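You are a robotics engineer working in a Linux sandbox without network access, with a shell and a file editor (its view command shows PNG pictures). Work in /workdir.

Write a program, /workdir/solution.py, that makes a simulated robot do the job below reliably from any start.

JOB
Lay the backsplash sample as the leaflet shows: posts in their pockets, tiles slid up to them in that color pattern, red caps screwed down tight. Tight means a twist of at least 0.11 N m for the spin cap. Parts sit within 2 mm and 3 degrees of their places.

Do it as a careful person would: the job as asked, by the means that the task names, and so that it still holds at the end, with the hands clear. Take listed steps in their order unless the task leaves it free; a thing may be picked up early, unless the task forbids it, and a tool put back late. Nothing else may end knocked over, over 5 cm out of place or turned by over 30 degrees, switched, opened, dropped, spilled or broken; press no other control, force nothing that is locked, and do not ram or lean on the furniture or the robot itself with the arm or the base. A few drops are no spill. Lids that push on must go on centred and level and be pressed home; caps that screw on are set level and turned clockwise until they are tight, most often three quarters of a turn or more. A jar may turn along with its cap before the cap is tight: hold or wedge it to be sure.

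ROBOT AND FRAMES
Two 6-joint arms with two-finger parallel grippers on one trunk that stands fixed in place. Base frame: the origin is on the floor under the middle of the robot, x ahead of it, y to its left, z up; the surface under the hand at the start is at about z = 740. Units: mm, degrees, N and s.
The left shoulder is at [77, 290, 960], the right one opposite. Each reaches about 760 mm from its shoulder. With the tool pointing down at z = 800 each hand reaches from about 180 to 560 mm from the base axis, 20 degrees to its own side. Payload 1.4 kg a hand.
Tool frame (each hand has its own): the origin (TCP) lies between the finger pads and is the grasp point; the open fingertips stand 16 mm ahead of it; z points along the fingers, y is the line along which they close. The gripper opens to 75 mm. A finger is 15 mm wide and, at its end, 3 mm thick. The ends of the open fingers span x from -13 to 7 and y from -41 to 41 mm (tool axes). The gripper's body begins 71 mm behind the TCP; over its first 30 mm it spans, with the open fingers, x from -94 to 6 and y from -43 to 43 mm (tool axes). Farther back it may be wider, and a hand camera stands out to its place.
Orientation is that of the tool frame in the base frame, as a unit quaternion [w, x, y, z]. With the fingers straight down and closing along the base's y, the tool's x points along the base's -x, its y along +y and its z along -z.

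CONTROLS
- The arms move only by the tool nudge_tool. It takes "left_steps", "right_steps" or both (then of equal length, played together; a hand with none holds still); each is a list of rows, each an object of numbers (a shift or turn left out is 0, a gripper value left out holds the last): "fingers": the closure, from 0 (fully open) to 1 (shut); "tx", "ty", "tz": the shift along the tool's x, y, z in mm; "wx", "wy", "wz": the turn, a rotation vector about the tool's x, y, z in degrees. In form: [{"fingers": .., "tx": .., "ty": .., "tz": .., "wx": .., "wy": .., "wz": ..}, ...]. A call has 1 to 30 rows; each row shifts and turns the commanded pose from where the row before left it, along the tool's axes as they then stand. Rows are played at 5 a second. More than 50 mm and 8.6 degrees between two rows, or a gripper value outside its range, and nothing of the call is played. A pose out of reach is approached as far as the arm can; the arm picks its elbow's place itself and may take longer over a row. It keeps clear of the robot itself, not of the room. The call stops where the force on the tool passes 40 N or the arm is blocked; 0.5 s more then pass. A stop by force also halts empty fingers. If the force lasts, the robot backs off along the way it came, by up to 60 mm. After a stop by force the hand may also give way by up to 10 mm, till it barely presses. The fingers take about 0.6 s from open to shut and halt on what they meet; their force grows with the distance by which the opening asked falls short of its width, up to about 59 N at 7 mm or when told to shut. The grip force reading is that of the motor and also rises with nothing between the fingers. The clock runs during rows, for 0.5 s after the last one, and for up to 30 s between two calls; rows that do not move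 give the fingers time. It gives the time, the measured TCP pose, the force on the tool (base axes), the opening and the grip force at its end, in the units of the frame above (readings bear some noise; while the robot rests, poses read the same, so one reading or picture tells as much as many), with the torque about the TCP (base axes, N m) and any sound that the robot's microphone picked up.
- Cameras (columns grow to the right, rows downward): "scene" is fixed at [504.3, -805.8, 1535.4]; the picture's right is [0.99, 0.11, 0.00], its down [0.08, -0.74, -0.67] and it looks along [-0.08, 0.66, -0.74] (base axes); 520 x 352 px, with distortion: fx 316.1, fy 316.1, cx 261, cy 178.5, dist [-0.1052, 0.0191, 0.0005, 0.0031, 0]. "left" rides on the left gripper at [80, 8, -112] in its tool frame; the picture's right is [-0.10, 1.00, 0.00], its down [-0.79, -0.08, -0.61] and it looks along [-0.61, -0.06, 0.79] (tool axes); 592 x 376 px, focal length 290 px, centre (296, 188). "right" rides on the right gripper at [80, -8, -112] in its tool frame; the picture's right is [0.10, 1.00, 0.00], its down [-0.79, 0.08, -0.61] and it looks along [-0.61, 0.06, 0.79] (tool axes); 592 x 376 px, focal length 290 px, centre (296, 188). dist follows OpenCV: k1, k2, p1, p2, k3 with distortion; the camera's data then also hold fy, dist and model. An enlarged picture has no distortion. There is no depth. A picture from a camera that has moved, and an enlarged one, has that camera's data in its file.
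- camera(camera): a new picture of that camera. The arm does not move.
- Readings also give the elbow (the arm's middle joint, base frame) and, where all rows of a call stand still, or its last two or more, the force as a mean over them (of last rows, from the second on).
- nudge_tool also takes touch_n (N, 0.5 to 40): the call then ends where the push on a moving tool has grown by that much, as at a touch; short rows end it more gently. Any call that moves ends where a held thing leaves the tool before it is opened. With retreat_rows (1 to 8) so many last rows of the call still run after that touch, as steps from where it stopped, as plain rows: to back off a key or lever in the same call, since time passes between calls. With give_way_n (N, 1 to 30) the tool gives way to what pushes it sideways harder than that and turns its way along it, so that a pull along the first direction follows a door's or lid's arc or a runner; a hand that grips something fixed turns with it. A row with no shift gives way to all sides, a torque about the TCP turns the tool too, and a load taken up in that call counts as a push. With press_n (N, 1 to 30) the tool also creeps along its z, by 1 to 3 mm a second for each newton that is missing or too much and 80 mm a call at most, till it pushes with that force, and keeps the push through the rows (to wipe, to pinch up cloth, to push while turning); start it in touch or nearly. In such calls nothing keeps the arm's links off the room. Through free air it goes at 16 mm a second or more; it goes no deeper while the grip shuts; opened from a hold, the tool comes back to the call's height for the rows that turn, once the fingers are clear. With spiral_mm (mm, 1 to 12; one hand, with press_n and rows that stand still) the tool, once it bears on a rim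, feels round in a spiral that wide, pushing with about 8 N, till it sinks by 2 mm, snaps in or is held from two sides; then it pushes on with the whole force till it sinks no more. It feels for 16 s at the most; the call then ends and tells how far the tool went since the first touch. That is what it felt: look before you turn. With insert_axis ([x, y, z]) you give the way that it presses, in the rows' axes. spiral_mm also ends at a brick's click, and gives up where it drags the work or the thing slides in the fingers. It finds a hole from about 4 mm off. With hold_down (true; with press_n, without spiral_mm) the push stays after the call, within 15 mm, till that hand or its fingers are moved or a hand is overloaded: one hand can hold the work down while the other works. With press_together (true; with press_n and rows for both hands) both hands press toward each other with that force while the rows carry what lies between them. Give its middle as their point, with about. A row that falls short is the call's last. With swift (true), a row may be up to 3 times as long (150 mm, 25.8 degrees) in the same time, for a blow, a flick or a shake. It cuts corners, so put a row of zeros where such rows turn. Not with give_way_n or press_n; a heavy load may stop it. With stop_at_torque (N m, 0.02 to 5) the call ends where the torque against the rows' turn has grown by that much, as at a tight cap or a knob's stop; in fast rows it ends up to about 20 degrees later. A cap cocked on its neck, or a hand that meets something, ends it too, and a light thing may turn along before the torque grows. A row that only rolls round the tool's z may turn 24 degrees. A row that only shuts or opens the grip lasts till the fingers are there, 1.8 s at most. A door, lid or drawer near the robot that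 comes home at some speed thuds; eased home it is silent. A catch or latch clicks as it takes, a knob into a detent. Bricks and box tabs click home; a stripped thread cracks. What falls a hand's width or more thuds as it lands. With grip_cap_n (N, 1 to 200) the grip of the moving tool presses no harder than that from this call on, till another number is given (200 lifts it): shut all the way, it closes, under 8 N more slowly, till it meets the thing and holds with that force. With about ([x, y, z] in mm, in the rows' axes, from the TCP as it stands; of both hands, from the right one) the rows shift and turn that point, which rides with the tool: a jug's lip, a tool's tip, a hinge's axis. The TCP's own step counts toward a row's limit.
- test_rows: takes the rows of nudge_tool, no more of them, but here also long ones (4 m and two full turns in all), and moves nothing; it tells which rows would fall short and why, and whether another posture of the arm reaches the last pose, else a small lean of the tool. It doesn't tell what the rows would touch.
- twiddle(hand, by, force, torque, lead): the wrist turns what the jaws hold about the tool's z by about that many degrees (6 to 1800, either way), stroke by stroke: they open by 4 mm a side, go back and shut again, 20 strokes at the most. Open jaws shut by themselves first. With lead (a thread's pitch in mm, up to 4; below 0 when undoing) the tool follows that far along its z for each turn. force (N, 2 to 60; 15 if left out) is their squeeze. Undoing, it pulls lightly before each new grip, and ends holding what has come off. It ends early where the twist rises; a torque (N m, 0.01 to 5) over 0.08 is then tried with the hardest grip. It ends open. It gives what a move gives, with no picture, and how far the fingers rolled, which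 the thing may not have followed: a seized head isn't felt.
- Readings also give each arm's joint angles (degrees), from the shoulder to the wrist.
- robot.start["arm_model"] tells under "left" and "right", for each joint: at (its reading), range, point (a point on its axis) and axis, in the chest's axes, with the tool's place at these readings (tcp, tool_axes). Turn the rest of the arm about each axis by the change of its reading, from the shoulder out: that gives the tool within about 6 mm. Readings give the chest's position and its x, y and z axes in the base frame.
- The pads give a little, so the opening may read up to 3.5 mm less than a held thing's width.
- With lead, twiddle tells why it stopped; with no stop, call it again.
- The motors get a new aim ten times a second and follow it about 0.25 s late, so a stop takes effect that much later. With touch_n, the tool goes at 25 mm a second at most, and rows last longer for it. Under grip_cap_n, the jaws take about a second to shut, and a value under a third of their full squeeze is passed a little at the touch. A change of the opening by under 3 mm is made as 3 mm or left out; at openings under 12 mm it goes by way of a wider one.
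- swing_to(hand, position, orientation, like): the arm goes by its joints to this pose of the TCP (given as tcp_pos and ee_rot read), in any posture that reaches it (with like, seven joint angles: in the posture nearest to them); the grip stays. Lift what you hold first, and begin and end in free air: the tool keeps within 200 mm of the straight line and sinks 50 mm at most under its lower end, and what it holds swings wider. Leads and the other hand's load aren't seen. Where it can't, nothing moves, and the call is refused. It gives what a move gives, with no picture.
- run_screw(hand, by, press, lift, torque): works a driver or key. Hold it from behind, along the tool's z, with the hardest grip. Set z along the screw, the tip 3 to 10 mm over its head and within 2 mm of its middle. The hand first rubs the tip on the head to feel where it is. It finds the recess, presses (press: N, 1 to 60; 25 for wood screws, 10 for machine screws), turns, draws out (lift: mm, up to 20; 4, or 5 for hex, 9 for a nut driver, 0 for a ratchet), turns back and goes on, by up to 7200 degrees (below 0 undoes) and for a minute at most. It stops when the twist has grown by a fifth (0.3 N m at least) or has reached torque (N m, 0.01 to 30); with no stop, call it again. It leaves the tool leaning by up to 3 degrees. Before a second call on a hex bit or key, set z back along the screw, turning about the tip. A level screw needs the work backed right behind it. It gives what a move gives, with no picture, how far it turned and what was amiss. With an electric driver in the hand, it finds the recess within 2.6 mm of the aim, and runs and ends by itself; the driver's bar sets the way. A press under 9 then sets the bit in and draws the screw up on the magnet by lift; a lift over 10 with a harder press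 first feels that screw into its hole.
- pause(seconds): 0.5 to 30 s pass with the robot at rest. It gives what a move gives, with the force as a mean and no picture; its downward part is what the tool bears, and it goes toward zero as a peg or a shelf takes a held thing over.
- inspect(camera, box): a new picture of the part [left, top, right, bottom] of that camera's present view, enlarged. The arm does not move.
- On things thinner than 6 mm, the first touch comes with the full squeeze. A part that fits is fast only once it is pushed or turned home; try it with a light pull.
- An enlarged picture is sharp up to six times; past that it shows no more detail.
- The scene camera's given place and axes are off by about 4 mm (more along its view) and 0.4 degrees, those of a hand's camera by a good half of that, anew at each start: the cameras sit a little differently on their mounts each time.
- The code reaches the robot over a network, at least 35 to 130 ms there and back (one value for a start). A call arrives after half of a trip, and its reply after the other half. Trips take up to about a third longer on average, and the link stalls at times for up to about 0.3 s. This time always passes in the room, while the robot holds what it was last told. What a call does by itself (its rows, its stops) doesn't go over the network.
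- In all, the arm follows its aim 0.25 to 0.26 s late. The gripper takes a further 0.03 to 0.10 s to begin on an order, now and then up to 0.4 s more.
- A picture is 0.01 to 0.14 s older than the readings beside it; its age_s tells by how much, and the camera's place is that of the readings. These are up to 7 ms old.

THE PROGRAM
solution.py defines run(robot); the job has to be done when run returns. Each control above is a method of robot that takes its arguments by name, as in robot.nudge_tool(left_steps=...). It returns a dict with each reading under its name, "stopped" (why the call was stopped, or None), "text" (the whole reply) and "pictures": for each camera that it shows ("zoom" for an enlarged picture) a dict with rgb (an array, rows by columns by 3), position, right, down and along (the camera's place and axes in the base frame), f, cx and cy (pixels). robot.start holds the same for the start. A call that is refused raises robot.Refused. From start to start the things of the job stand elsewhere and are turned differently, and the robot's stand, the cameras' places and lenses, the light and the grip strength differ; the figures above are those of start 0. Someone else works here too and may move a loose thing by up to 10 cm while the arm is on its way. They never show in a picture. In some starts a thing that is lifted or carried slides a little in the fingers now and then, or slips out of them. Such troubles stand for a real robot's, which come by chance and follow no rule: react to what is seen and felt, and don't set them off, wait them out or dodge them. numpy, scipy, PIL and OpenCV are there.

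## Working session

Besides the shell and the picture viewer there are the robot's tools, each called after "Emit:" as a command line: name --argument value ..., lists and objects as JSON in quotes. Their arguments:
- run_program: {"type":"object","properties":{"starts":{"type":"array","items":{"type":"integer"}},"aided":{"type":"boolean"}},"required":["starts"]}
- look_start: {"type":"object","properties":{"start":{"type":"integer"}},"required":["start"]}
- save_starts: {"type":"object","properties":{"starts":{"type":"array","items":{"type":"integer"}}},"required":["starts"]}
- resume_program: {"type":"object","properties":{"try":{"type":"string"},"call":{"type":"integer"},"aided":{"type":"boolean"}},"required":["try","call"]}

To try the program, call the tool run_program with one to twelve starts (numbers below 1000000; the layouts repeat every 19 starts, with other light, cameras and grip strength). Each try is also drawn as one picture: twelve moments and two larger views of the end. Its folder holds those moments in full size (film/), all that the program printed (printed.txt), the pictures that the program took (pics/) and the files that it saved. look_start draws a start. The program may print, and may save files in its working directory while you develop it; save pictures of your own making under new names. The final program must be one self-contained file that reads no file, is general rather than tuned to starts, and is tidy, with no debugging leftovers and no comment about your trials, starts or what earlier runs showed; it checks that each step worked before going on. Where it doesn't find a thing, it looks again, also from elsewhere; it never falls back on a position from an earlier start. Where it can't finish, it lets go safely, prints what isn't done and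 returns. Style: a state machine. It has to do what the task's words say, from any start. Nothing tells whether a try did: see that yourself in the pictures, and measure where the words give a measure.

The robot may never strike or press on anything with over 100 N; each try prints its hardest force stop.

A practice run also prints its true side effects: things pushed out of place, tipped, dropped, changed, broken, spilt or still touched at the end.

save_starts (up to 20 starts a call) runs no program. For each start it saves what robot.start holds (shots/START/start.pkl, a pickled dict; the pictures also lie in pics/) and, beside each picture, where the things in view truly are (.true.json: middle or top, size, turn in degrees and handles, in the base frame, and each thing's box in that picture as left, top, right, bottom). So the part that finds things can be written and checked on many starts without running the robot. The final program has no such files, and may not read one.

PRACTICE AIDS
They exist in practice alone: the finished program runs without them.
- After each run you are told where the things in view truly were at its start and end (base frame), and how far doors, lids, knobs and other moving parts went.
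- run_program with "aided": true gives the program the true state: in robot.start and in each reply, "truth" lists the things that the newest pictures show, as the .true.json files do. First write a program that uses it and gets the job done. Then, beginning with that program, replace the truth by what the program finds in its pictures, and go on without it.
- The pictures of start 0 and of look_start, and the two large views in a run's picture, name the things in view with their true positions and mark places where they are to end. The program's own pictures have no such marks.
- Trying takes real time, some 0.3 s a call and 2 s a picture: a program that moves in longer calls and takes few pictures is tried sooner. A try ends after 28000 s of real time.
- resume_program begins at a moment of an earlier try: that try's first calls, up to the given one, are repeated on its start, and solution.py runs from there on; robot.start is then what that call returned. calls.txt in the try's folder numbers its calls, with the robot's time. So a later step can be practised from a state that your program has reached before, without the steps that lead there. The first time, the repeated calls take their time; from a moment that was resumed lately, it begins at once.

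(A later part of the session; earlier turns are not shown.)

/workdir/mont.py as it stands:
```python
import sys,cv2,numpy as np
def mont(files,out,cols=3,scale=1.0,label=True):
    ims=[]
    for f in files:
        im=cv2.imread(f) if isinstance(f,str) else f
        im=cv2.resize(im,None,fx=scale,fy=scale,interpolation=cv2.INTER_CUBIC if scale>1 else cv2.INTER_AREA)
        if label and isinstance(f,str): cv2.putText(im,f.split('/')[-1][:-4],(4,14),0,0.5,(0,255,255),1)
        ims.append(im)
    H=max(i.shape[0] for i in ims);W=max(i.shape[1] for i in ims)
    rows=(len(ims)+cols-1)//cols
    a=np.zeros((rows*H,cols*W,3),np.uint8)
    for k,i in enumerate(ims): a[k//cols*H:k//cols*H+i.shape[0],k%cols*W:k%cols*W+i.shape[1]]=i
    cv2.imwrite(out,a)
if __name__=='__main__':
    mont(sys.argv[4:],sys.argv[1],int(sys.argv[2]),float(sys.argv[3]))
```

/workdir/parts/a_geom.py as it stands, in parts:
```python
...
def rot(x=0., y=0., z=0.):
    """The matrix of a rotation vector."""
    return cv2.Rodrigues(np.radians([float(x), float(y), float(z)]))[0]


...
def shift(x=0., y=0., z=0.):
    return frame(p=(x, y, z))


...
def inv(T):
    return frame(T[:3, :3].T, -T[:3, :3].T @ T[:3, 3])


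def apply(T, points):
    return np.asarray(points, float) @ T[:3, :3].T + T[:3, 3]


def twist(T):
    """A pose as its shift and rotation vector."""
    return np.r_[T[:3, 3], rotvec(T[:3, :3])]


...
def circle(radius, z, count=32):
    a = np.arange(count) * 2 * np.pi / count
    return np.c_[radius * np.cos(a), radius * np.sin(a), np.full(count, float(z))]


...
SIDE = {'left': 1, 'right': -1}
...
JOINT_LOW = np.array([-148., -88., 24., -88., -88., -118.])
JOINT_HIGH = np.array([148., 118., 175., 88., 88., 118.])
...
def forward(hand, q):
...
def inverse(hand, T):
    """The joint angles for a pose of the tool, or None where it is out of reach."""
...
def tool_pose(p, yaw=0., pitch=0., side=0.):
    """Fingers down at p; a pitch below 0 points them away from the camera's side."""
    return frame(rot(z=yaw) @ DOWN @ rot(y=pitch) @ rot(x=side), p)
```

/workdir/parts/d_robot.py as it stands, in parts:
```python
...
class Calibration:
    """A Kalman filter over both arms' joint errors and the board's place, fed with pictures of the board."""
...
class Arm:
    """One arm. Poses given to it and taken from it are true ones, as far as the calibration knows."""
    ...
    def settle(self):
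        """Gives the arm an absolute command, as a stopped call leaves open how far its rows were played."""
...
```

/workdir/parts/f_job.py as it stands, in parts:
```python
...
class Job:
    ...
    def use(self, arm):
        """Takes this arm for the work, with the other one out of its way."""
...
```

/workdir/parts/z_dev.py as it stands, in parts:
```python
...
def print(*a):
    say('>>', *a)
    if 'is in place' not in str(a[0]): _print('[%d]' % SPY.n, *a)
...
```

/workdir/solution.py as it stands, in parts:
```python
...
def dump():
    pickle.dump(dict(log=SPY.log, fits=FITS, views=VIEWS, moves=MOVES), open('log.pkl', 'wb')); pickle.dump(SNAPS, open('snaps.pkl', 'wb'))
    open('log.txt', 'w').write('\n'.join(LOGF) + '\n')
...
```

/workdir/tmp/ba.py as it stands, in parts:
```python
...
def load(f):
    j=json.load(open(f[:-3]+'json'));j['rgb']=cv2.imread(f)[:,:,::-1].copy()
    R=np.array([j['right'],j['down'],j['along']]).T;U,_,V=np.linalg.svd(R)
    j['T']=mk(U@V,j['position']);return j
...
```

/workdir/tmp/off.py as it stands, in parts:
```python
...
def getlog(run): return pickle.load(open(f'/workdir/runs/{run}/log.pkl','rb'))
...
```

```bash
cd /workdir && cat tmp/mv.py; cat tmp/ov.py; sed -n '/\[29[0-9] /,/\[42[0-9] /p' runs/015_start0/log.txt | head -90
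```

```text
from off import *
np.set_printoptions(precision=1)
L=getlog(sys.argv[1]);a,b=int(sys.argv[2]),int(sys.argv[3])
M={m['n']:m for m in L['moves']}
for l in L['log']:
    if a<=l['n']<=b and l['name']=='nudge_tool':
        h='left' if 'left_steps' in l['args'] else 'right';r=l['r'];m=M.get(l['n'])
        print(l['n'],h[0],len(l['args'][h+'_steps']),r[h+'_tcp_pos'],'F',r[h+'_wrist_force'],'g',r[h+'_finger_gap'],*(('miss',m['miss'],'cmd-q',m['cmd']-m['q']) if m else ()))
from off import *
out=[];run=None
for a in sys.argv[3:]:
    if 'start' in a: run=a;L=getlog(run)
    else:
        r=[int(x) for x in a.split('-')]
        out+=[overlay(run,n,L) for n in range(r[0],r[-1]+1) if n in L['views']]
mont(out,'/workdir/tmp/m.png',int(sys.argv[1]),float(sys.argv[2]))
[291 327s]  track blue ha [-0.1 -0.   0.1 -0.  -0.  -0. ] s0.95 l162
[292 327s]  board [-1.5 -0.4 -0.3 -0.1  0.1 -0. ] s1.00 l192
[298 334s] CHECK right
[300 336s]  board [-0.6  0.  -0.5 -0.2 -0.1 -0.1] s1.00 l228
[301 336s]  track blue ha [ 1.  -0.9 -2.3  0.4  1.2  0.9] s0.97 l222
[301 336s]  MEASURE front right blue half tile [  1.  -22.9  -2.3   0.4   1.2   0.9]
[301 336s] SLIDE right
[301 336s]  shove right 0.00 tilt 0.00
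[303 339s]  board [-0.9 -0.2 -0.7 -0.1 -0.1 -0.1] s1.00 l172
[309 347s] CHECK right
[311 349s]  board [-0.9  0.1 -0.3 -0.2 -0.1  0. ] s1.00 l224
[312 349s]  track blue ha [ 0.9  0.5 -1.9  0.5  1.3  0.1] s0.99 l201
[312 349s]  MEASURE front right blue half tile [ 0.9  0.5 -1.9  0.5  1.3  0.1]
[312 349s] >> The front right blue half tile is in place.
[312 349s] route front left white half tile from [ 455.1 -421.8  752.2] cost 0.00 right grip [-0.8  0.  17.7] pitch 0 
[312 349s] APPROACH right
[314 352s] GRASP right
[317 355s]  track white h [-0.3  0.6 -1.1 -0.2 -0.8 -0. ] s0.96 l231
[319 358s] PUT right
[322 369s]  track white h [-0.5  0.  -0.5 -0.1  0.1  0.3] s1.00 l153
[323 369s]  board [ 2.4  1.7  2.1 -0.1  0.1 -0.7] s0.77 l136
[328 373s]  track white h [ 0.1  0.  -0.1 -0.1 -0.  -0. ] s1.00 l153
[329 373s]  board [ 2.5  2.   2.7 -0.1  0.3 -0.8] s0.94 l184
[335 381s] CHECK right
[337 383s]  board [ 0.7  0.7  0.9 -0.2  0.9 -0.1] s1.00 l272
[338 383s]  track white h [-0.6 -0.1 -0.7  0.2 -1.2  0.2] s0.99 l219
[338 383s]  MEASURE front left white half tile [ -0.6 -22.1  -0.7   0.2  -1.2   0.2]
[338 383s] SLIDE right
[338 383s]  shove right 0.00 tilt 0.00
[340 385s]  board [ 0.   0.4  1.6 -0.2  0.4 -0.1] s0.98 l208
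[348 398s] CHECK right
[350 399s]  board [ 1.5  0.7  1.2 -0.1  0.6 -0.2] s0.95 l232
[351 399s]  track white h None s0.65 l126
[351 399s]  MEASURE front left white half tile None
[351 399s] >> The front left white half tile does not sit as it should.
[351 399s] SURVEY right
[355 411s] board [ 375.4 -100. ] -64.08 [('green l', 533, -425, 754, 993), ('cap', 349, 306, 744, 242), ('white h', 279, -21, 751, 240), ('cap', 276, -371, 745, 225)] rest []
[355 411s] route front left white half tile from [279.9 -21.  751.8] cost 0.00 left grip [-0.8  0.  17.7] pitch 0 
[355 411s] APPROACH left
[357 415s] GRASP left
[360 418s]  track white h [-0.6 -0.5 -0.2 -0.2 -0.4  0.1] s1.00 l228
[364 423s] PUT left
[366 426s]  track white h [-1.2  0.   0.5 -1.  -2.4 -0.3] s0.85 l135
[367 426s]  board [ 0.4 -1.2 -0.1 -0.6  0.2  0. ] s0.98 l252
[372 430s]  track white h [-0.1  0.3  0.1  1.3  0.2  0.6] s0.98 l153
[373 430s]  board [-0.2 -0.4  0.8 -0.   0.   0. ] s1.00 l212
[379 438s] CHECK left
[381 440s]  board [ 0.2  0.5  0.9  0.1 -0.2  0.1] s0.97 l240
[382 440s]  track white h [ 0.1 -0.3  0.1 -0.5  1.   0. ] s1.00 l207
[382 440s]  MEASURE front left white half tile [  0.1 -22.3   0.1  -0.5   1.    0. ]
[382 440s] SLIDE left
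[382 440s]  shove left 0.00 tilt 0.00
[384 443s]  board [ 0.7 -1.4  0.8  0.  -0.2  0. ] s1.00 l144
[392 453s] CHECK left
[394 455s]  board [-0.6  0.1  0.3  0.  -0.  -0.1] s0.92 l244
[395 455s]  track white h [-0.5  0.6  0.   0.5  0.7 -0. ] s1.00 l186
[395 455s]  MEASURE front left white half tile [-0.5  0.6  0.   0.5  0.7 -0. ]
[395 455s] >> The front left white half tile is in place.
[395 455s] route front middle green long tile from [ 533.4 -425.5  754.1] cost 0.00 right grip [-10.8   0.   17.7] pitch 0 
[395 455s] APPROACH left
[398 464s] GRASP right
[401 467s]  track green l [ 0.4  0.5 -1.1 -0.3  0.3 -0. ] s0.95 l366
[406 476s] >> Setback in GRASP: the fingers closed to 0.0 mm on the green long tile.
[406 476s] RECOVER right
[408 479s] route front middle green long tile from [ 532.9 -425.6  751. ] cost 0.01 right grip [-10.8   0.   17.7] pitch 0 
[408 479s] APPROACH right
[410 481s] GRASP right
[413 484s]  track green l [-0.2  0.1 -1.2 -0.3  0.5  0.1] s0.93 l360
[418 492s] >> Setback in GRASP: the fingers closed to 0.0 mm on the green long tile.
[418 492s] RECOVER right
[420 496s] route front middle green long tile from [ 533.1 -425.6  751.5] cost 0.05 right grip [-10.8   0.   17.7] pitch 0 
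```

```bash
cd /workdir/tmp && python3 mv.py 015_start0 280 375
```

```text
280 r 14 [387.0, -231.9, 804.8] F [0.9, 0.4, 1.0] g 49.0
283 r 4 [386.4, -231.4, 782.4] F [0.0, 0.9, 1.3] g 49.0 miss [ 0.7 -0.2  0.7 -0.1 -0.4 -0. ] cmd-q [-0.2  0.5  0.6 -0.9  0.4  0.3]
284 r 2 [386.8, -231.3, 782.6] F [2.5, 0.9, -2.2] g 49.0 miss [ 0.3 -0.3  0.5  0.2  0.1 -0.3] cmd-q [ 0.  -1.   0.5 -0.6 -0.1 -0. ]
287 r 2 [386.6, -232.8, 782.6] F [-0.9, 0.0, 0.5] g 49.0 miss [ 0.9 -0.   0.4 -0.  -0.   0.1] cmd-q [-0.3  0.7 -0.5 -0.2  0.5  0.5]
288 r 2 [386.4, -233.3, 782.3] F [-2.5, -0.4, 0.3] g 49.0 miss [ 1.1  0.5  0.7  0.1 -0.3 -0.2] cmd-q [-0.   0.5 -0.3 -0.1  0.2  0.2]
289 r 2 [389.1, -233.1, 784.0] F [1.4, 0.4, -1.5] g 49.0 miss [-1.6  0.3 -1.  -0.   0.4 -0.1] cmd-q [ 0.  -0.9  0.2 -0.5  0.2 -0.3]
290 r 2 [387.0, -232.2, 782.5] F [0.7, -0.3, 1.0] g 49.0 miss [ 0.5 -0.6  0.5  0.2 -0.  -0.3] cmd-q [ 0.   0.6  0.5  0.1  0.3 -0.3]
293 r 4 [385.9, -231.9, 773.9] F [0.5, -0.3, 3.4] g 49.0 miss [ 0.8  0.6 -2.  -0.3 -0.1 -0.2] cmd-q [ 0.5  1.1  0.5 -0.9 -0.2 -0.7]
294 r 4 [385.0, -228.9, 774.6] F [2.2, -1.6, 2.2] g 49.0 miss [-1.5  4.4 -2.6  0.4  0.3 -0.2] cmd-q [ 0.7  0.3  0.6 -0.8  0.3 -0.9]
295 r 6 [385.0, -230.6, 770.6] F [-3.3, -1.0, 2.5] g 49.0 miss [-1.2  4.8 -2.5  1.   0.3  0.4] cmd-q [-0.   1.3 -0.2 -0.4  1.6  0.4]
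296 r 2 [385.1, -231.4, 770.8] F [-0.3, 0.0, 0.4] g 49.0
297 r 2 [385.0, -231.1, 770.8] F [0.5, 0.5, -0.4] g 59.2
298 r 4 [385.4, -231.0, 802.2] F [0.3, -0.2, -0.8] g 59.2 miss [-0.4 -0.1 -1.2 -0.   0.   0. ] cmd-q [-0.1 -0.9 -0.1 -0.2  0.2  0.1]
299 r 6 [387.1, -231.6, 815.6] F [-2.0, 0.2, -0.7] g 75.1
302 r 8 [349.2, -246.9, 789.0] F [2.0, -0.2, 0.1] g 15.1
304 r 2 [348.5, -247.6, 781.3] F [-0.3, 0.4, 0.9] g 0.0 miss [ 0.3  0.3 -0.8 -0.2 -0.2  0.1] cmd-q [-0.1  0.7  0.6 -0.9 -0.  -0.2]
305 r 3 [348.4, -246.2, 768.9] F [1.3, 0.5, 1.0] g 0.0 miss [ 0.4 -1.1  0.1 -0.2 -0.2 -0.2] cmd-q [ 0.1  0.6  0.7 -0.9 -0.   0. ]
306 r 2 [349.0, -247.9, 769.2] F [1.9, 0.6, -1.6] g 0.0 miss [-0.2  0.6 -0.2  0.  -0.  -0.1] cmd-q [-0.2 -1.   0.8 -1.  -0.1 -0.1]
307 r 9 [380.4, -232.1, 768.4] F [-3.1, -2.6, 1.5] g 0.0 miss [ 7.6  4.   0.1  0.2 -1.6 -0.1] cmd-q [ 0.7  0.7 -0.4 -1.4  0.2 -0.8]
308 r 3 [374.3, -235.1, 772.3] F [2.4, -1.0, -1.3] g 0.0 miss [-0.8 -0.1 -0.8  0.2  0.  -0.2] cmd-q [-0.4 -1.   1.  -1.1  0.3  0.2]
309 r 4 [374.4, -235.2, 808.4] F [-0.5, -0.5, -0.9] g 0.0 miss [-0.   0.1 -0.9 -0.   0.  -0. ] cmd-q [-0.  -0.8 -0.1 -0.1  0.2  0. ]
310 r 7 [405.8, -223.4, 814.6] F [-0.9, 0.0, 1.0] g 74.8
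313 r 12 [454.7, -429.4, 836.6] F [-2.7, 0.9, -0.4] g 61.8
315 r 4 [454.4, -431.2, 795.2] F [-0.2, 0.9, 0.5] g 61.8 miss [-0.1  0.7 -1.5  0.2  0.1 -0.1] cmd-q [-0.3  0.9  0.7 -0.9  0.6  0.2]
316 r 2 [454.7, -430.7, 795.1] F [-0.7, 0.1, 0.6] g 61.8 miss [-0.4  0.2 -1.4  0.2  0.  -0.1] cmd-q [-0.1  0.9  0.4 -0.6  0.8 -0.2]
318 r 4 [455.2, -430.7, 769.0] F [-0.9, -0.1, 1.7] g 61.8 miss [-0.2  0.6 -0.5 -0.3  0.2 -0.3] cmd-q [ 0.4  0.7  0.8 -1.  -0.6 -0.6]
319 r 5 [455.0, -430.7, 768.4] F [1.4, -0.4, 2.4] g 49.0
320 r 30 [383.1, -141.8, 836.6] F [0.8, 0.2, -0.8] g 49.0
321 r 18 [287.0, -19.2, 804.5] F [0.7, -0.1, -0.1] g 49.0
324 r 3 [292.3, -16.9, 785.9] F [-1.5, -0.9, 0.3] g 49.0 miss [-1.6  0.1  0.3 -0.2  0.1  0.1] cmd-q [-0.1  0.7 -0.2 -0.7  0.2 -0.3]
325 r 2 [289.5, -18.5, 786.4] F [-0.7, -2.1, -0.3] g 49.0 miss [ 1.2  1.8 -0.2  0.3 -0.2 -0.2] cmd-q [ 0.2  0.   0.1 -0.3  0.2 -0.3]
326 r 2 [290.8, -18.3, 784.6] F [-2.1, -2.2, -0.3] g 49.0 miss [-0.1  1.6  1.6  0.3 -0.2  0.1] cmd-q [ 0.2  0.4 -0.1 -0.9  0.2 -0.2]
327 r 2 [291.4, -15.6, 785.3] F [1.4, 1.7, -1.3] g 49.0 miss [-0.7 -1.2  0.9 -0.3  0.2 -0.1] cmd-q [ 0.2 -1.   0.2 -0.3  0.2 -0.1]
330 r 4 [290.8, -18.4, 777.3] F [-0.5, 0.3, 2.3] g 49.0 miss [ 0.4  1.8 -1.1  0.3 -0.1  0. ] cmd-q [-0.1  0.8  0.6 -1.   0.3 -0. ]
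331 r 3 [292.4, -19.9, 778.2] F [-0.1, 3.8, 0.2] g 49.0 miss [ 2.  -3.5 -2.1 -0.4 -0.2 -0.2] cmd-q [-0.6 -0.7  1.1 -0.9 -0.2  0.5]
332 r 6 [291.6, -18.3, 775.4] F [-2.4, -2.1, 1.8] g 49.0 miss [ 2.3 -3.7 -2.3 -1.  -0.5  0.1] cmd-q [ 0.1  1.1 -0.3  0.2 -1.2  0. ]
333 r 2 [291.5, -17.9, 775.7] F [0.0, 0.3, -0.5] g 49.0
334 r 2 [291.8, -18.1, 775.7] F [0.1, 0.4, 0.2] g 59.2
335 r 4 [292.0, -18.2, 805.9] F [0.6, 0.0, -0.4] g 59.2 miss [-0.2  0.1 -0.1 -0.2 -0.  -0. ] cmd-q [ 0.1 -0.8 -0.3  0.2  0.1 -0.1]
336 r 6 [288.6, -19.8, 815.2] F [0.2, -0.7, 0.0] g 75.1
339 r 8 [254.3, -38.0, 816.1] F [0.5, -2.3, -0.3] g 20.9
341 r 3 [255.3, -36.2, 814.4] F [0.2, 0.7, 0.4] g 0.0 miss [  0.6   1.6 -27.7  -0.1   0.1   0. ] cmd-q [ 0.   4.6  2.1 -5.8  0.2 -0.2]
342 r 3 [256.4, -36.6, 812.3] F [-0.4, -0.6, 2.4] g 0.0 miss [ -0.5   2.  -25.6  -0.1   0.1   0. ] cmd-q [ 0.2  4.3  2.  -5.6  0.2 -0.2]
343 r 6 [255.7, -36.2, 801.5] F [0.1, 0.5, 0.8] g 0.0 miss [  0.1   1.6 -26.4  -0.1  -0.    0. ] cmd-q [ 0.4  4.6  1.8 -5.8  0.1 -0.1]
344 r 5 [255.2, -37.6, 796.5] F [-0.3, 0.3, 1.3] g 0.0 miss [  0.7   3.1 -21.4   0.3  -0.2   0. ] cmd-q [ 0.2  4.4  1.8 -5.3  0.1 -0.1]
345 r 4 [253.6, -38.2, 795.5] F [-0.1, -0.5, 0.4] g 0.0 miss [  2.3   3.7 -20.4   0.5  -0.4  -0.1] cmd-q [ 0.2  4.5  1.7 -5.5  0.1 -0.1]
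346 r 10 [292.2, -18.4, 795.2] F [-0.2, -1.1, 0.2] g 0.0 miss [  1.7   1.9 -20.5   0.5  -0.3  -0.1] cmd-q [-0.3  4.   0.8 -4.6  0.2  0.2]
347 r 4 [277.3, -27.4, 795.6] F [2.0, 1.6, -0.3] g 0.0 miss [  2.2   4.1 -17.9   0.8  -0.6  -0.2] cmd-q [ 0.3  2.7  1.9 -5.2  0.1 -0.4]
348 r 4 [278.9, -27.5, 855.7] F [-0.9, -0.3, -1.3] g 0.0 miss [ -1.6   0.  -24.7  -0.2   0.1   0.1] cmd-q [ 0.2  1.6  2.4 -4.7  0.2 -0.1]
349 r 6 [306.6, -11.0, 839.9] F [-1.4, -2.1, 0.2] g 74.8
352 r 30 [290.4, -450.1, 960.9] F [4.7, -1.3, 0.8] g 74.8
353 r 4 [271.4, -469.2, 962.1] F [1.5, -0.4, 0.4] g 74.8
354 l 15 [297.6, 24.5, 964.4] F [-2.9, 2.6, -1.3] g 0.0
356 l 15 [282.9, -45.3, 842.5] F [2.0, -1.9, 0.5] g 62.3
358 l 4 [283.9, -44.8, 800.8] F [0.1, 0.3, 1.2] g 62.3 miss [-1.8  3.2 -1.7  0.6  0.2 -0.1] cmd-q [-0.1  0.8  0.6 -0.6  0.3 -0.2]
359 l 2 [281.3, -41.8, 799.9] F [1.5, -1.2, 0.1] g 62.3 miss [ 0.9  0.2 -1.  -0.1 -0.1  0.1] cmd-q [-0.1  0.1  0.5  0.1  0.4  0.1]
361 l 4 [282.4, -42.2, 775.6] F [-0.1, 0.4, 1.3] g 62.3 miss [-0.7  0.8 -0.9  0.1  0.3 -0. ] cmd-q [ 0.2  0.9  0.4 -0.7 -0.1  0.1]
362 l 2 [280.9, -41.0, 773.4] F [0.9, -0.4, 1.5] g 62.3 miss [ 0.8 -0.4  1.2 -0.2  0.2 -0. ] cmd-q [ 0.3  0.8  0.1  0.1 -0.3 -0. ]
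363 l 2 [281.8, -41.3, 775.2] F [-0.5, 2.2, -0.3] g 62.3 miss [-0.1 -0.1 -0.6 -0.2  0.1 -0. ] cmd-q [ 0.2  0.1 -0.7  0.2 -0.3 -0.2]
364 l 5 [282.1, -41.4, 775.3] F [-0.9, 1.6, -0.9] g 49.0
365 l 10 [283.9, -40.9, 807.3] F [0.5, -0.3, 1.0] g 49.0
368 l 4 [282.3, -44.6, 785.6] F [-1.6, 3.1, 0.2] g 49.0 miss [-0.4  3.2 -0.3  0.4  0.3  0.2] cmd-q [ 0.   0.7 -0.3  0.4  0.3  0.3]
369 l 2 [282.5, -42.5, 786.5] F [0.8, -0.5, -0.8] g 49.0 miss [-0.5  1.1 -1.3  0.1 -0.   0. ] cmd-q [ 0.2 -0.8  0.8 -0.1  0.2  0.1]
370 l 2 [282.1, -43.9, 784.7] F [0.1, 0.4, -0.6] g 49.0 miss [-0.2  2.5  0.5  0.4  0.2  0. ] cmd-q [ 0.2 -0.8  0.4 -0.3  0.2  0. ]
371 l 2 [282.0, -41.2, 785.1] F [0.9, -1.2, -0.9] g 49.0 miss [-0.  -0.2  0.1 -0.   0.3  0.1] cmd-q [ 0.3 -0.5 -0.   0.5  0.1  0. ]
374 l 4 [283.1, -42.0, 777.4] F [0.2, -0.5, 2.5] g 49.0 miss [-1.1  1.2 -3.   0.1  0.4 -0. ] cmd-q [ 0.2  1.1  0.3 -0.6 -0.4 -0.3]
375 l 3 [282.8, -42.8, 777.8] F [-3.2, 5.0, 1.2] g 49.0 miss [ 2.5 -4.7 -3.6 -0.9 -0.3  0. ] cmd-q [ 0.1  1.4 -1.1 -0.8 -0.4  0.1]
```

```bash
cd /workdir/tmp && python3 - <<'E'
from off import *
L=getlog('015_start0')
for l in L['log']:
    if l['n'] in (336,339,341):
        print(l['n'],l['name']);
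        for r in l['args'].get('right_steps',[]): print({k:round(v,2) for k,v in r.items()})
        print(l['r']['text'][:1500])
E
```

```text
336 nudge_tool
{'tx': 0.15, 'ty': -0.23, 'tz': -10.87, 'wx': -0.01, 'wy': -0.13, 'wz': 0.0, 'fingers': 0.0}
{'tx': 1.79, 'ty': 3.17, 'tz': 5.97, 'wx': -0.76, 'wy': 0.43, 'wz': -0.0}
{'tx': 1.73, 'ty': 7.28, 'tz': 5.21, 'wx': -0.89, 'wy': 2.05, 'wz': -0.5}
{'tx': -1.28, 'ty': 1.66, 'tz': -0.2, 'wx': 0.26, 'wy': 0.97, 'wz': -0.49}
{'tx': -2.73, 'ty': -5.48, 'tz': -5.49, 'wx': 1.11, 'wy': -1.08, 'wz': 0.05}
{'tx': 0.0}
t: 382.9
left_tcp_pos: [287.2, 466.6, 944.0]
left_ee_rot: [0.027, -0.162, 0.986, 0.026]
left_wrist_force: [0.6, -0.2, 0.1]
left_moment: [-0.02, -0.01, -0.02]
left_finger_gap: 75.1
left_finger_force: 0.0
left_joint angles: [-33.2, 8.2, 0.0, 103.5, 64.3, 91.4, -14.5]
left_elbow: [107.9, 332.0, 1221.3]
right_tcp_pos: [288.6, -19.8, 815.2]
right_ee_rot: [0.001, 0.857, -0.516, 0.014]
right_wrist_force: [0.2, -0.7, 0.0]
right_moment: [0.02, 0.02, -0.03]
right_finger_gap: 75.1
right_finger_force: 0.2
right_joint angles: [57.6, 32.9, 0.0, 101.1, 46.1, 91.7, -60.3]
right_elbow: [148.0, -162.2, 1182.0]
right joints allow a turn about the tool's z of: [190.0, -50.0]
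chest position: [0.0, -0.2, 960.0]
chest axes: [[1.0, 0.0, 0.0], [0.0, 1.0, 0.0], [0.0, 0.0, 1.0]]
339 nudge_tool
{'tx': 1.17, 'ty': -2.8, 'tz': -10.96, 'wx': 0.32, 'wy': -0.77, 'wz': 0.17, 'fingers': 1.0}
{'tx': 1.59, 'ty': 3.09, 'tz': 5.97, 'wx': -0.76, 'wy': 0.43, 'wz': -0.02}
{'tx': -1.01, 'ty': 9.78, 'tz': -2.84, 'wx': 0.78, 'wy': 0.13, 'wz': 0.21}
{'tx': -0.77, 'ty': 17.5, 'tz': -0.24, 'wx': 0.21, 'wy': 0.12, 'wz': 0.34}
{'tx': 0.09, 'ty': 9.9, 'tz': 0.02, 'wx': 0.12, 'wy': 0.06, 'wz': 0.19}
{'tx': 1.73, 'ty': 3.34, 'tz': 12.53, 'wx': -1.39, 'wy': 0.48, 'wz': -0.06}
{'tx': -0.59, 'ty': 0.62, 'tz': 24.96, 'wx': 0.01, 'wy': -0.01, 'wz': 0.0}
{'tx': 0.0}
t: 385.2
left_tcp_pos: [287.2, 466.6, 944.0]
left_ee_rot: [0.027, -0.162, 0.986, 0.026]
left_wrist_force: [0.1, 1.0, -0.6]
left_moment: [-0.02, -0.01, 0.03]
left_finger_gap: 75.1
left_finger_force: 0.0
left_joint angles: [-33.2, 8.2, 0.0, 103.5, 64.3, 91.5, -14.5]
left_elbow: [107.9, 332.0, 1221.3]
right_tcp_pos: [254.3, -38.0, 816.1]
right_ee_rot: [0.002, 0.854, -0.52, 0.016]
right_wrist_force: [0.5, -2.3, -0.3]
right_moment: [0.04, 0.01, 0.08]
right_finger_gap: 20.9
right_finger_force: 0.0
right_joint angles: [60.9, 26.8, 0.0, 110.8, 42.7, 91.9, -56.5]
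right_elbow: [127.9, -177.9, 1195.8]
right hand out of reach, approached as far as the arm can: row 7 (row 7: the arm would meet the robot's body; short by 24.0 mm and 0.0 degrees)
right joints allow a turn about the tool's z of: [180.0, -60.0]
chest position: [0.0, -0.2, 960.0]
chest axes: [[1.0, 0.0, 0.0], [0.0, 1.0, 0.0], [0.0, 0.0, 1.0]]
341 nudge_tool
{'tx': 1.06, 'ty': 0.21, 'tz': -9.32, 'wx': -0.3, 'wy': -0.22, 'wz': 0.23}
{'tx': -1.46, 'ty': -1.22, 'tz': 14.65, 'wx': 0.16, 'wy': -0.19, 'wz': 0.2}
{'tx': 0.0}
t: 386.5
left_tcp_pos: [287.1, 466.6, 944.0]
left_ee_rot: [0.027, -0.162, 0.986, 0.026]
left_wrist_force: [1.0, 0.4, 0.2]
left_moment: [0.02, 0.01, 0.0]
left_finger_gap: 75.1
left_finger_force: 0.0
left_joint angles: [-33.2, 8.2, 0.0, 103.6, 64.3, 91.5, -14.5]
left_elbow: [107.9, 332.0, 1221.3]
right_tcp_pos: [255.3, -36.2, 814.4]
right_ee_rot: [-0.003, 0.852, -0.523, 0.015]
right_wrist_force: [0.2, 0.7, 0.4]
right_moment: [-0.05, 0.03, 0.05]
right_finger_gap: 0.0
right_finger_force: 0.0
right_joint angles: [60.7, 27.0, 0.0, 110.8, 41.9, 91.7, -56.2]
right_elbow: [128.1, -178.1, 1195.0]
right joints allow a turn about the tool's z of: [180.0, -20.0]
chest position: [0.0, -0.2, 960.0]
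chest axes: [[1.0, 0.0, 0.0], [0.0, 1.0, 0.0], [0.0, 0.0, 1.0]]
```

```bash
cd /workdir && grep -l "out of reach" runs/*/calls.txt 2>/dev/null | head; python3 - <<'E'
import pickle,glob
for f in sorted(glob.glob('/workdir/runs/01*_start*/log.pkl')):
    try: L=pickle.load(open(f,'rb'))
    except Exception as e: print(f,e); continue
    log=L['log'] if isinstance(L,dict) else L
    for l in log:
        t=l['r'].get('text','')
        for line in t.split('\n'):
            if 'reach' in line or 'short' in line: print(f.split('/')[-2],l.get('n'),line[:250])
E
mkdir -p exp; cat > exp/body.py <<'E'
import pickle
def run(robot):
    cal=Calibration(); out=[]
    rng=np.random.default_rng(int(abs(robot.start['left_tcp_pos'][0])*10))
    for hand in ('right','left'):
        arm=Arm(robot,hand,cal); arm.settle(); s=SIDE[hand]
        n=0
        while n<(450 if hand=='right' else 150):
            x,y=rng.uniform(170,340),rng.uniform(-170,330)*s
            yaw=rng.uniform(-180,180); pitch=rng.choice([0,0,rng.uniform(-30,25)]); side=rng.choice([0,0,rng.uniform(-30,30)])
            z=rng.uniform(760,840)
            T=tool_pose((x,y,z),yaw,pitch,side)
            A=shift(90,0,0)@T
            ok=lambda P:(q:=inverse(hand,P)) is not None and np.all(q>JOINT_LOW+3) and np.all(q<JOINT_HIGH-3)
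            if not(ok(T) and ok(A)): continue
            n+=1
            q0=inverse(hand,arm.aim); q1=inverse(hand,shift(z=40)@A)
            if q1 is None: continue
            poses=[arm.aim]+[forward(hand,q0+(q1-q0)*k/4) for k in (1,2,3,4)]+[shift(d,0,0)@T for d in np.linspace(90,0,16)]
            rows=[dict(zip(('tx','ty','tz','wx','wy','wz'),map(float,twist(inv(P)@Q)))) for P,Q in zip(poses,poses[1:])]
            try: r=robot.test_rows(**{hand+'_steps':rows}); t=r['text']
            except robot.Refused as e: t='REF '+str(e)
            out.append((hand,poses[1:],t))
            if n<4: print(t[:600])
    pickle.dump(out,open('body.pkl','wb'))
E
cat parts/a_geom.py parts/b_shapes.py parts/c_vision.py parts/d_robot.py exp/body.py > solution.py
```

```text
010_start0 38 every row is in reach
010_start1 37 every row is in reach
010_start12 37 every row is in reach
015_start0 339 right hand out of reach, approached as far as the arm can: row 7 (row 7: the arm would meet the robot's body; short by 24.0 mm and 0.0 degrees)
015_start0 491 right hand out of reach, approached as far as the arm can: row 6 (row 6: joint 4 at its end (1 is at the shoulder); short by 5.0 mm and 0.0 degrees)
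```

Emit:
run_program --starts '[0,1,2,3]'

```text
start 0: the program ran to its end; ended at 29 s after 594 calls; force stops 0; side effects: none; picture: runs/016_start0/film.png
truly, at the start (base frame, mm): tile backer board middle [382.0, -107.0, 749.0], turned -65.0 degrees; green long tile middle [537.0, -436.0, 758.0], turned -94.0 degrees; white long tile middle [542.0, 253.0, 758.0], turned -80.0 degrees; green long tile middle [463.0, 240.0, 758.0], turned -80.0 degrees; white half tile middle [457.0, -431.0, 758.0], turned -94.0 degrees; blue half tile middle [377.0, -426.0, 758.0], turned -94.0 degrees; leveling post middle [307.0, 166.0, 764.0], turned 167.0 degrees; leveling post middle [393.0, -529.0, 761.0], turned 178.0 degrees; spin cap middle [365.0, 300.0, 760.0], turned 40.0 degrees; spin cap middle [281.0, -377.0, 760.0], turned 157.0 degrees; right tile board middle [422.0, -429.0, 747.0], turned -94.0 degrees; left tile board middle [429.0, 234.0, 747.0], turned -80.0 degrees
truly, at the end (base frame, mm): tile backer board middle [382.0, -107.0, 749.0], turned -65.0 degrees; green long tile middle [537.0, -436.0, 758.0], turned -94.0 degrees; white long tile middle [542.0, 253.0, 758.0], turned -80.0 degrees; green long tile middle [463.0, 240.0, 758.0], turned -80.0 degrees; white half tile middle [457.0, -431.0, 758.0], turned -94.0 degrees; blue half tile middle [377.0, -426.0, 758.0], turned -94.0 degrees; leveling post middle [307.0, 166.0, 764.0], turned 167.0 degrees; leveling post middle [393.0, -529.0, 761.0], turned 178.0 degrees; spin cap middle [365.0, 300.0, 760.0], turned 40.0 degrees; spin cap middle [281.0, -377.0, 760.0], turned 157.0 degrees; right tile board middle [422.0, -429.0, 747.0], turned -94.0 degrees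; left tile board middle [429.0, 234.0, 747.0], turned -80.0 degrees
every row is in reach
every row is in reach
every row is in reach
every row is in reach
every row is in reach
left hand would fall short: row 13, 14, 15, 16, 17, 18, 19, 20 (row 13: the arm would meet the robot's body; short by 7.0 mm and 0.0 degrees; no clear posture reaches the last pose from here)

start 1: the program ran to its end; ended at 50 s after 596 calls; force stops 0; side effects: none; picture: runs/016_start1/film.png
truly, at the start (base frame, mm): tile backer board middle [384.0, -96.0, 749.0], turned -98.0 degrees; green long tile middle [533.0, -512.0, 758.0], turned -79.0 degrees; white long tile middle [510.0, 205.0, 758.0], turned -90.0 degrees; green long tile middle [430.0, 205.0, 758.0], turned -90.0 degrees; white half tile middle [455.0, -528.0, 758.0], turned -79.0 degrees; blue half tile middle [376.0, -544.0, 758.0], turned -79.0 degrees; leveling post middle [307.0, 226.0, 764.0], turned -152.0 degrees; leveling post middle [354.0, -456.0, 763.0], turned -149.0 degrees; spin cap middle [238.0, 227.0, 759.0], turned -111.0 degrees; spin cap middle [416.0, -453.0, 760.0], turned -112.0 degrees; right tile board middle [421.0, -535.0, 747.0], turned -79.0 degrees; left tile board middle [395.0, 205.0, 747.0], turned -90.0 degrees; cold handle middle [494.0, 700.0, 787.0], turned -90.0 degrees; knurled bonnet nut middle [500.0, 783.0, 766.0], turned -90.0 degrees; bearing ring middle [590.0, 700.0, 760.0], turned -90.0 degrees
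truly, at the end (base frame, mm): tile backer board middle [384.0, -96.0, 749.0], turned -98.0 degrees; green long tile middle [533.0, -512.0, 758.0], turned -79.0 degrees; white long tile middle [510.0, 205.0, 758.0], turned -90.0 degrees; green long tile middle [430.0, 205.0, 758.0], turned -90.0 degrees; white half tile middle [455.0, -528.0, 758.0], turned -79.0 degrees; blue half tile middle [376.0, -544.0, 758.0], turned -79.0 degrees; leveling post middle [307.0, 226.0, 764.0], turned -152.0 degrees; leveling post middle [354.0, -456.0, 763.0], turned -149.0 degrees; spin cap middle [238.0, 227.0, 759.0], turned -111.0 degrees; spin cap middle [416.0, -453.0, 760.0], turned -112.0 degrees; right tile board middle [421.0, -535.0, 747.0], turned -79.0 degrees; left tile board middle [395.0, 205.0, 747.0], turned -90.0 degrees; cold handle middle [494.0, 700.0, 787.0], turned -90.0 degrees; knurled bonnet nut middle [500.0, 783.0, 766.0], turned -90.0 degrees; bearing ring middle [590.0, 700.0, 760.0], turned -90.0 degrees
every row is in reach
right hand would fall short: row 4, 5, 6, 7, 8, 9, 10, 11, 12, 13, 14, 15, 16, 17, 18, 19, 20 (row 4: the arm would meet the robot's body; short by 37.0 mm and 6.0 degrees; no clear posture reaches the last pose from here)
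every row is in reach
left hand would fall short: row 14, 15, 16, 17, 18, 19, 20 (row 14: the arm would meet the robot's body; short by 7.0 mm and 0.0 degrees; no clear posture reaches the last pose from here)
every row is in reach
every row is in reach

start 2: the program ran to its end; ended at 28 s after 593 calls; force stops 0; side effects: none; picture: runs/016_start2/film.png
truly, at the start (base frame, mm): tile backer board middle [453.0, -5.0, 749.0], turned 103.0 degrees; green long tile middle [603.0, -351.0, 758.0], turned -97.0 degrees; white long tile middle [614.0, 301.0, 758.0], turned -93.0 degrees; green long tile middle [534.0, 305.0, 758.0], turned -93.0 degrees; white half tile middle [523.0, -341.0, 758.0], turned -97.0 degrees; blue half tile middle [444.0, -331.0, 758.0], turned -97.0 degrees; leveling post middle [408.0, 380.0, 764.0], turned 75.0 degrees; leveling post middle [501.0, -436.0, 762.0], turned -123.0 degrees; spin cap middle [337.0, 265.0, 758.0], turned -20.0 degrees; spin cap middle [376.0, -283.0, 760.0], turned -97.0 degrees; right tile board middle [489.0, -337.0, 747.0], turned -97.0 degrees; left tile board middle [499.0, 306.0, 747.0], turned -93.0 degrees
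truly, at the end (base frame, mm): tile backer board middle [453.0, -5.0, 749.0], turned 103.0 degrees; green long tile middle [603.0, -351.0, 758.0], turned -97.0 degrees; white long tile middle [614.0, 301.0, 758.0], turned -93.0 degrees; green long tile middle [534.0, 305.0, 758.0], turned -93.0 degrees; white half tile middle [523.0, -341.0, 758.0], turned -97.0 degrees; blue half tile middle [444.0, -331.0, 758.0], turned -97.0 degrees; leveling post middle [408.0, 380.0, 764.0], turned 75.0 degrees; leveling post middle [501.0, -436.0, 762.0], turned -123.0 degrees; spin cap middle [337.0, 265.0, 758.0], turned -20.0 degrees; spin cap middle [376.0, -283.0, 760.0], turned -97.0 degrees; right tile board middle [489.0, -337.0, 747.0], turned -97.0 degrees; left tile board middle [499.0, 306.0, 747.0], turned -93.0 degrees
every row is in reach
every row is in reach
every row is in reach
every row is in reach
every row is in reach
left hand would fall short: row 5, 6, 7, 8, 9, 10, 11, 12, 13, 14, 15, 16, 17, 18, 19, 20 (row 5: the arm would meet the robot's body; short by 16.0 mm and 0.0 degrees; no clear posture reaches the last pose from here; it does with the tool turned by [4.0, 14.0, 0.0] degrees about the base axes)

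start 3: the program ran to its end; ended at 61 s after 591 calls; force stops 0; side effects: none; picture: runs/016_start3/film.png
truly, at the start (base frame, mm): tile backer board middle [317.0, -153.0, 749.0], turned 99.0 degrees; green long tile middle [498.0, -499.0, 758.0], turned -96.0 degrees; white long tile middle [457.0, 179.0, 758.0], turned -99.0 degrees; green long tile middle [378.0, 192.0, 758.0], turned -99.0 degrees; white half tile middle [419.0, -491.0, 758.0], turned -96.0 degrees; blue half tile middle [339.0, -482.0, 758.0], turned -96.0 degrees; leveling post middle [407.0, -393.0, 762.0], turned -155.0 degrees; spin cap middle [303.0, 233.0, 760.0], turned 152.0 degrees; spin cap middle [418.0, -582.0, 759.0], turned 149.0 degrees; left tile board middle [344.0, 197.0, 747.0], turned -99.0 degrees; teal crew t-shirt middle [672.0, 263.0, 784.0], its own corners (two of the hem, then the upper outer ends) [[578.0, 255.0, 743.0], [682.0, 282.0, 742.0], [591.0, 134.0, 752.0], [603.0, 322.0, 741.0]], the middle of its top edge [782.0, 231.0, 744.0], 12% lying open; right tile board middle [384.0, -487.0, 747.0], turned -96.0 degrees; tile leaflet middle [695.0, -205.0, 873.0], turned -101.0 degrees
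truly, at the end (base frame, mm): tile backer board middle [317.0, -153.0, 749.0], turned 99.0 degrees; green long tile middle [498.0, -499.0, 758.0], turned -96.0 degrees; white long tile middle [457.0, 179.0, 758.0], turned -99.0 degrees; green long tile middle [378.0, 192.0, 758.0], turned -99.0 degrees; white half tile middle [419.0, -491.0, 758.0], turned -96.0 degrees; blue half tile middle [339.0, -482.0, 758.0], turned -96.0 degrees; leveling post middle [407.0, -393.0, 762.0], turned -155.0 degrees; spin cap middle [303.0, 233.0, 760.0], turned 152.0 degrees; spin cap middle [418.0, -582.0, 759.0], turned 149.0 degrees; left tile board middle [344.0, 197.0, 747.0], turned -99.0 degrees; teal crew t-shirt middle [672.0, 263.0, 784.0], its own corners (two of the hem, then the upper outer ends) [[578.0, 255.0, 743.0], [682.0, 282.0, 742.0], [591.0, 134.0, 752.0], [603.0, 322.0, 741.0]], the middle of its top edge [782.0, 231.0, 744.0], 12% lying open; right tile board middle [384.0, -487.0, 747.0], turned -96.0 degrees; tile leaflet middle [695.0, -205.0, 873.0], turned -101.0 degrees
every row is in reach
right hand would fall short: row 4, 5, 6, 7, 8, 9, 10, 11, 12, 13, 14, 15, 16, 17, 18, 19, 20 (row 4: the arm would meet the other arm; short by 52.0 mm and 2.0 degrees; another posture of the arm reaches the last pose)
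right hand would fall short: row 11, 12, 13, 14, 15, 16, 17, 18, 19, 20 (row 11: the arm would meet the robot's body; short by 4.0 mm and 0.0 degrees; no clear posture reaches the last pose from here; it does with the tool turned by [-9.0, 11.0, -4.0] degrees about the base axes)
every row is in reach
every row is in reach
left hand would fall short: row 16, 17, 18, 19, 20 (row 16: the arm would meet the robot's body; short by 3.0 mm and 0.0 degrees; no clear posture reaches the last pose from here; it does with the tool turned by [14.0, -3.0, 4.0] degrees about the base axes)
```

```bash
cd /workdir/tmp && cat off.py | head -30; cat > body.py <<'E'
from off import *
import re,collections
data=[];why=collections.Counter()
for s in range(4):
    for hand,poses,t in pickle.load(open(f'/workdir/runs/016_start{s}/body.pkl','rb')):
        m=re.search(r'\(row (\d+): ([^;]*); short by ([\d.]+)',t)
        if not m:
            why[t[:30]]+=1
            if t.startswith('every'): data.append((s,hand,poses[-1],0,0.))
            continue
        k=int(m[1]);why[m[2]]+=1
        if 'body' in m[2] and k>=6:
            data.append((s,hand,poses[k-1],1,float(m[3])));data.append((s,hand,poses[k-2],2,0.))
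print(why)
pickle.dump(data,open('body.pkl','wb'))
import matplotlib;matplotlib.use('Agg');import matplotlib.pyplot as plt
fig,ax=plt.subplots(2,3,figsize=(16,11));ax=ax.ravel()
P={'tcp':(0,0,0),'bodyback':(-94,0,-85),'cam':(100,0,-120),'wrist':(-44,0,-166.3),'motor':(-44,0,-120),'drop':None}
for a,(nm,p) in zip(ax,P.items()):
    for lab,c in((0,'g'),(1,'r')):
        pts=[]
        for s,h,T,l,_ in data:
            if l!=lab: continue
            if p is None:
                q=inverse(h,T);R=rot(z=q[0])@rot(y=q[1]+q[2]+q[3]-180);x=apply(T,(-44,0,-166.3))+R@(0,0,74)
            else: x=apply(T,p)
            pts.append(x*(1,-SIDE[h],1))
        pts=np.array(pts);a.scatter(pts[:,1],pts[:,0],c=c,s=5)
    a.set_title(nm);a.set_aspect(1);a.grid()
plt.tight_layout();plt.savefig('m.png',dpi=70)
E
python3 body.py
```

```text
import sys,json,glob,pickle,os
sys.path.insert(0,'/workdir')
from mont import mont
for p in ('a_geom','b_shapes','c_vision','d_robot','e_plan','f_job'): exec(open(f'/workdir/parts/{p}.py').read())
np.set_printoptions(precision=2,suppress=True,linewidth=190)
def reading_pose(r,h):
    q=r[h+'_ee_rot']; return frame(Rotation.from_quat([q[1],q[2],q[3],q[0]]).as_matrix(),r[h+'_tcp_pos'])
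def loadpic(f):
    j=json.load(open(f[:-3]+'json'));j['rgb']=cv2.imread(f)[:,:,::-1].copy()
    R=np.array([j['right'],j['down'],j['along']]).T;U,_,V=np.linalg.svd(R)
    j['T']=frame(U@V,j['position']);return j
class FakeArm:
    def __init__(s,h,cal=None): s.hand=h;s.cal=cal;s.mount=None
    def true_pose(s,q): return forward(s.hand,q+(joint_error(q,s.cal.state[s.cal.TERMS[s.hand]]) if s.cal else 0))
def oldrun(run):
    log=pickle.load(open(run+'/log.pkl','rb'));cal=Calibration();arms={h:FakeArm(h,cal) for h in SIDE};views=[];truth={}
    files=[f for f in sorted(glob.glob(run+'/pics/*.png')) if '/000_' not in f];k=0
    for l in log:
        for t in l['r'].get('truth',[]): truth[(t['name'],tuple(t['centre']))]=t
        if 'left_tcp_pos' in l['r']: r=l['r']
        if l['name'] in('camera','inspect'):
            f=files[k];k+=1;h=l['args']['camera']
            if h=='scene': continue
            j=loadpic(f);a=arms[h];a.q=inverse(h,reading_pose(r,h));a.gap=r[h+'_finger_gap']
            if a.mount is None: a.mount=inv(reading_pose(r,h))@j['T']
            v=View(j,a);v.file=f;v.given=inv(reading_pose(r,h))@j['T'];views.append(v)
    return arms,views,list(truth.values())
def draw(view,items,im=None,mask=True):
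    if im is None:
        im=np.uint8(view.rgb[:,:,::-1]).copy()
Counter({'every row is in reach': 1420, "the arm would meet the robot's body": 576, 'the arm would meet the other arm': 364, 'joint 4 at its end (1 is at the shoulder)': 6})Traceback (most recent call last):
  File "/workdir/tmp/body.py", line 16, in <module>
    import matplotlib;matplotlib.use('Agg');import matplotlib.pyplot as plt
    ^^^^^^^^^^^^^^^^^
ModuleNotFoundError: No module named 'matplotlib'
```

```bash
cd /workdir/tmp && cat > body2.py <<'E'
from off import *
data=pickle.load(open('body.pkl','rb'))
P={'tcp':(0,0,0),'bodyback':(-94,0,-85),'cam':(100,0,-120),'wrist':(-44,0,-166.3),'motor':(-44,0,-120),'drop':None}
ims=[]
for nm,p in P.items():
    im=np.full((330,520,3),255,np.uint8)
    for v in range(0,400,50): cv2.line(im,(0,329-(v-50)),(520,329-(v-50)),(220,220,220));cv2.putText(im,str(v),(0,329-(v-50)),0,.4,(0,0,0))
    for v in range(-300,300,50): cv2.line(im,(v+300,0),(v+300,330),(220,220,220) if v else (100,100,100))
    for lab,c in((0,(0,160,0)),(1,(0,0,255))):
        for s,h,T,l,_ in data:
            if l!=lab: continue
            if p is None:
                q=inverse(h,T);R=rot(z=q[0])@rot(y=q[1]+q[2]+q[3]-180);x=apply(T,(-44,0,-166.3))+R@(0,0,74)
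            else: x=apply(T,p)
            x=x*(1,-SIDE[h],1);cv2.circle(im,(int(x[1]+300),int(329-(x[0]-50))),2,c,-1)
    cv2.putText(im,nm,(40,20),0,.6,(0,0,0));ims.append(im)
cv2.imwrite('m.png',np.vstack([np.hstack(ims[:3]),np.hstack(ims[3:])]))
E
python3 body2.py
```

```text
(no output)
```

View /workdir/tmp/m.png

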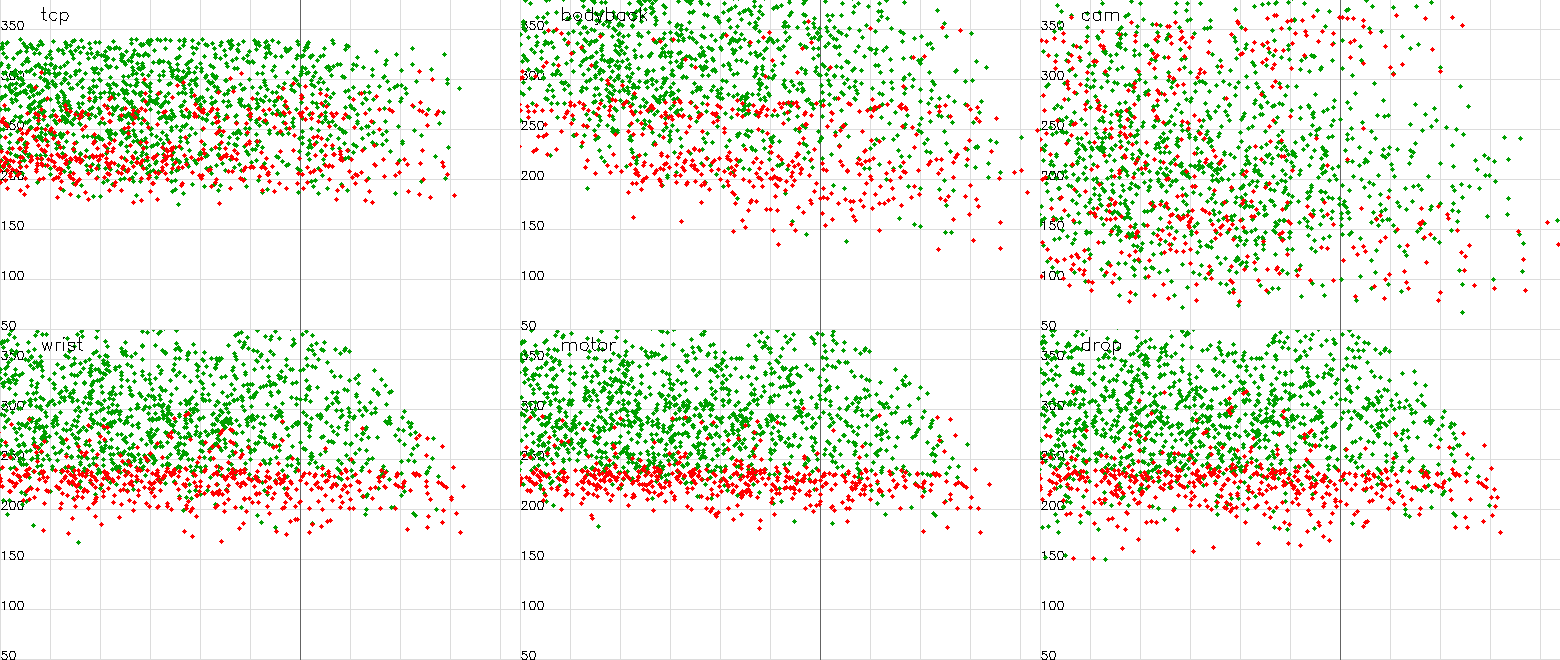

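```bash
cd /workdir/tmp && cat > body3.py <<'E'
from off import *
data=pickle.load(open('body.pkl','rb'))
P={'tcp':(0,0,0),'m60':(-44,0,-60),'m90':(-44,0,-90),'wrist':(-44,0,-166.3),'motor':(-44,0,-120),'drop':None}
ims=[]
for nm,p in P.items():
    im=np.full((660,520,3),255,np.uint8)
    X=lambda v:int((v-120)*2);Z=lambda v:int(659-(v-750)*1.7)
    for v in range(150,400,25): cv2.line(im,(X(v),0),(X(v),660),(220,220,220));cv2.putText(im,str(v),(X(v),650),0,.4,(0,0,0))
    for v in range(750,1200,25): cv2.line(im,(0,Z(v)),(520,Z(v)),(220,220,220));cv2.putText(im,str(v),(0,Z(v)),0,.4,(0,0,0))
    for lab,c in((0,(0,160,0)),(2,(0,160,0)),(1,(0,0,255))):
        for s,h,T,l,d in data:
            if l!=lab: continue
            if p is None:
                q=inverse(h,T);R=rot(z=q[0])@rot(y=q[1]+q[2]+q[3]-180);x=apply(T,(-44,0,-166.3))+R@(0,0,74)
            else: x=apply(T,p)
            cv2.circle(im,(X(x[0]+d),Z(x[2])),2,c,-1)
    cv2.putText(im,nm,(40,20),0,.6,(0,0,0));ims.append(im)
cv2.imwrite('m.png',np.hstack([ims[2],ims[4],ims[3]]))
E
python3 body3.py
```

```text
(no output)
```

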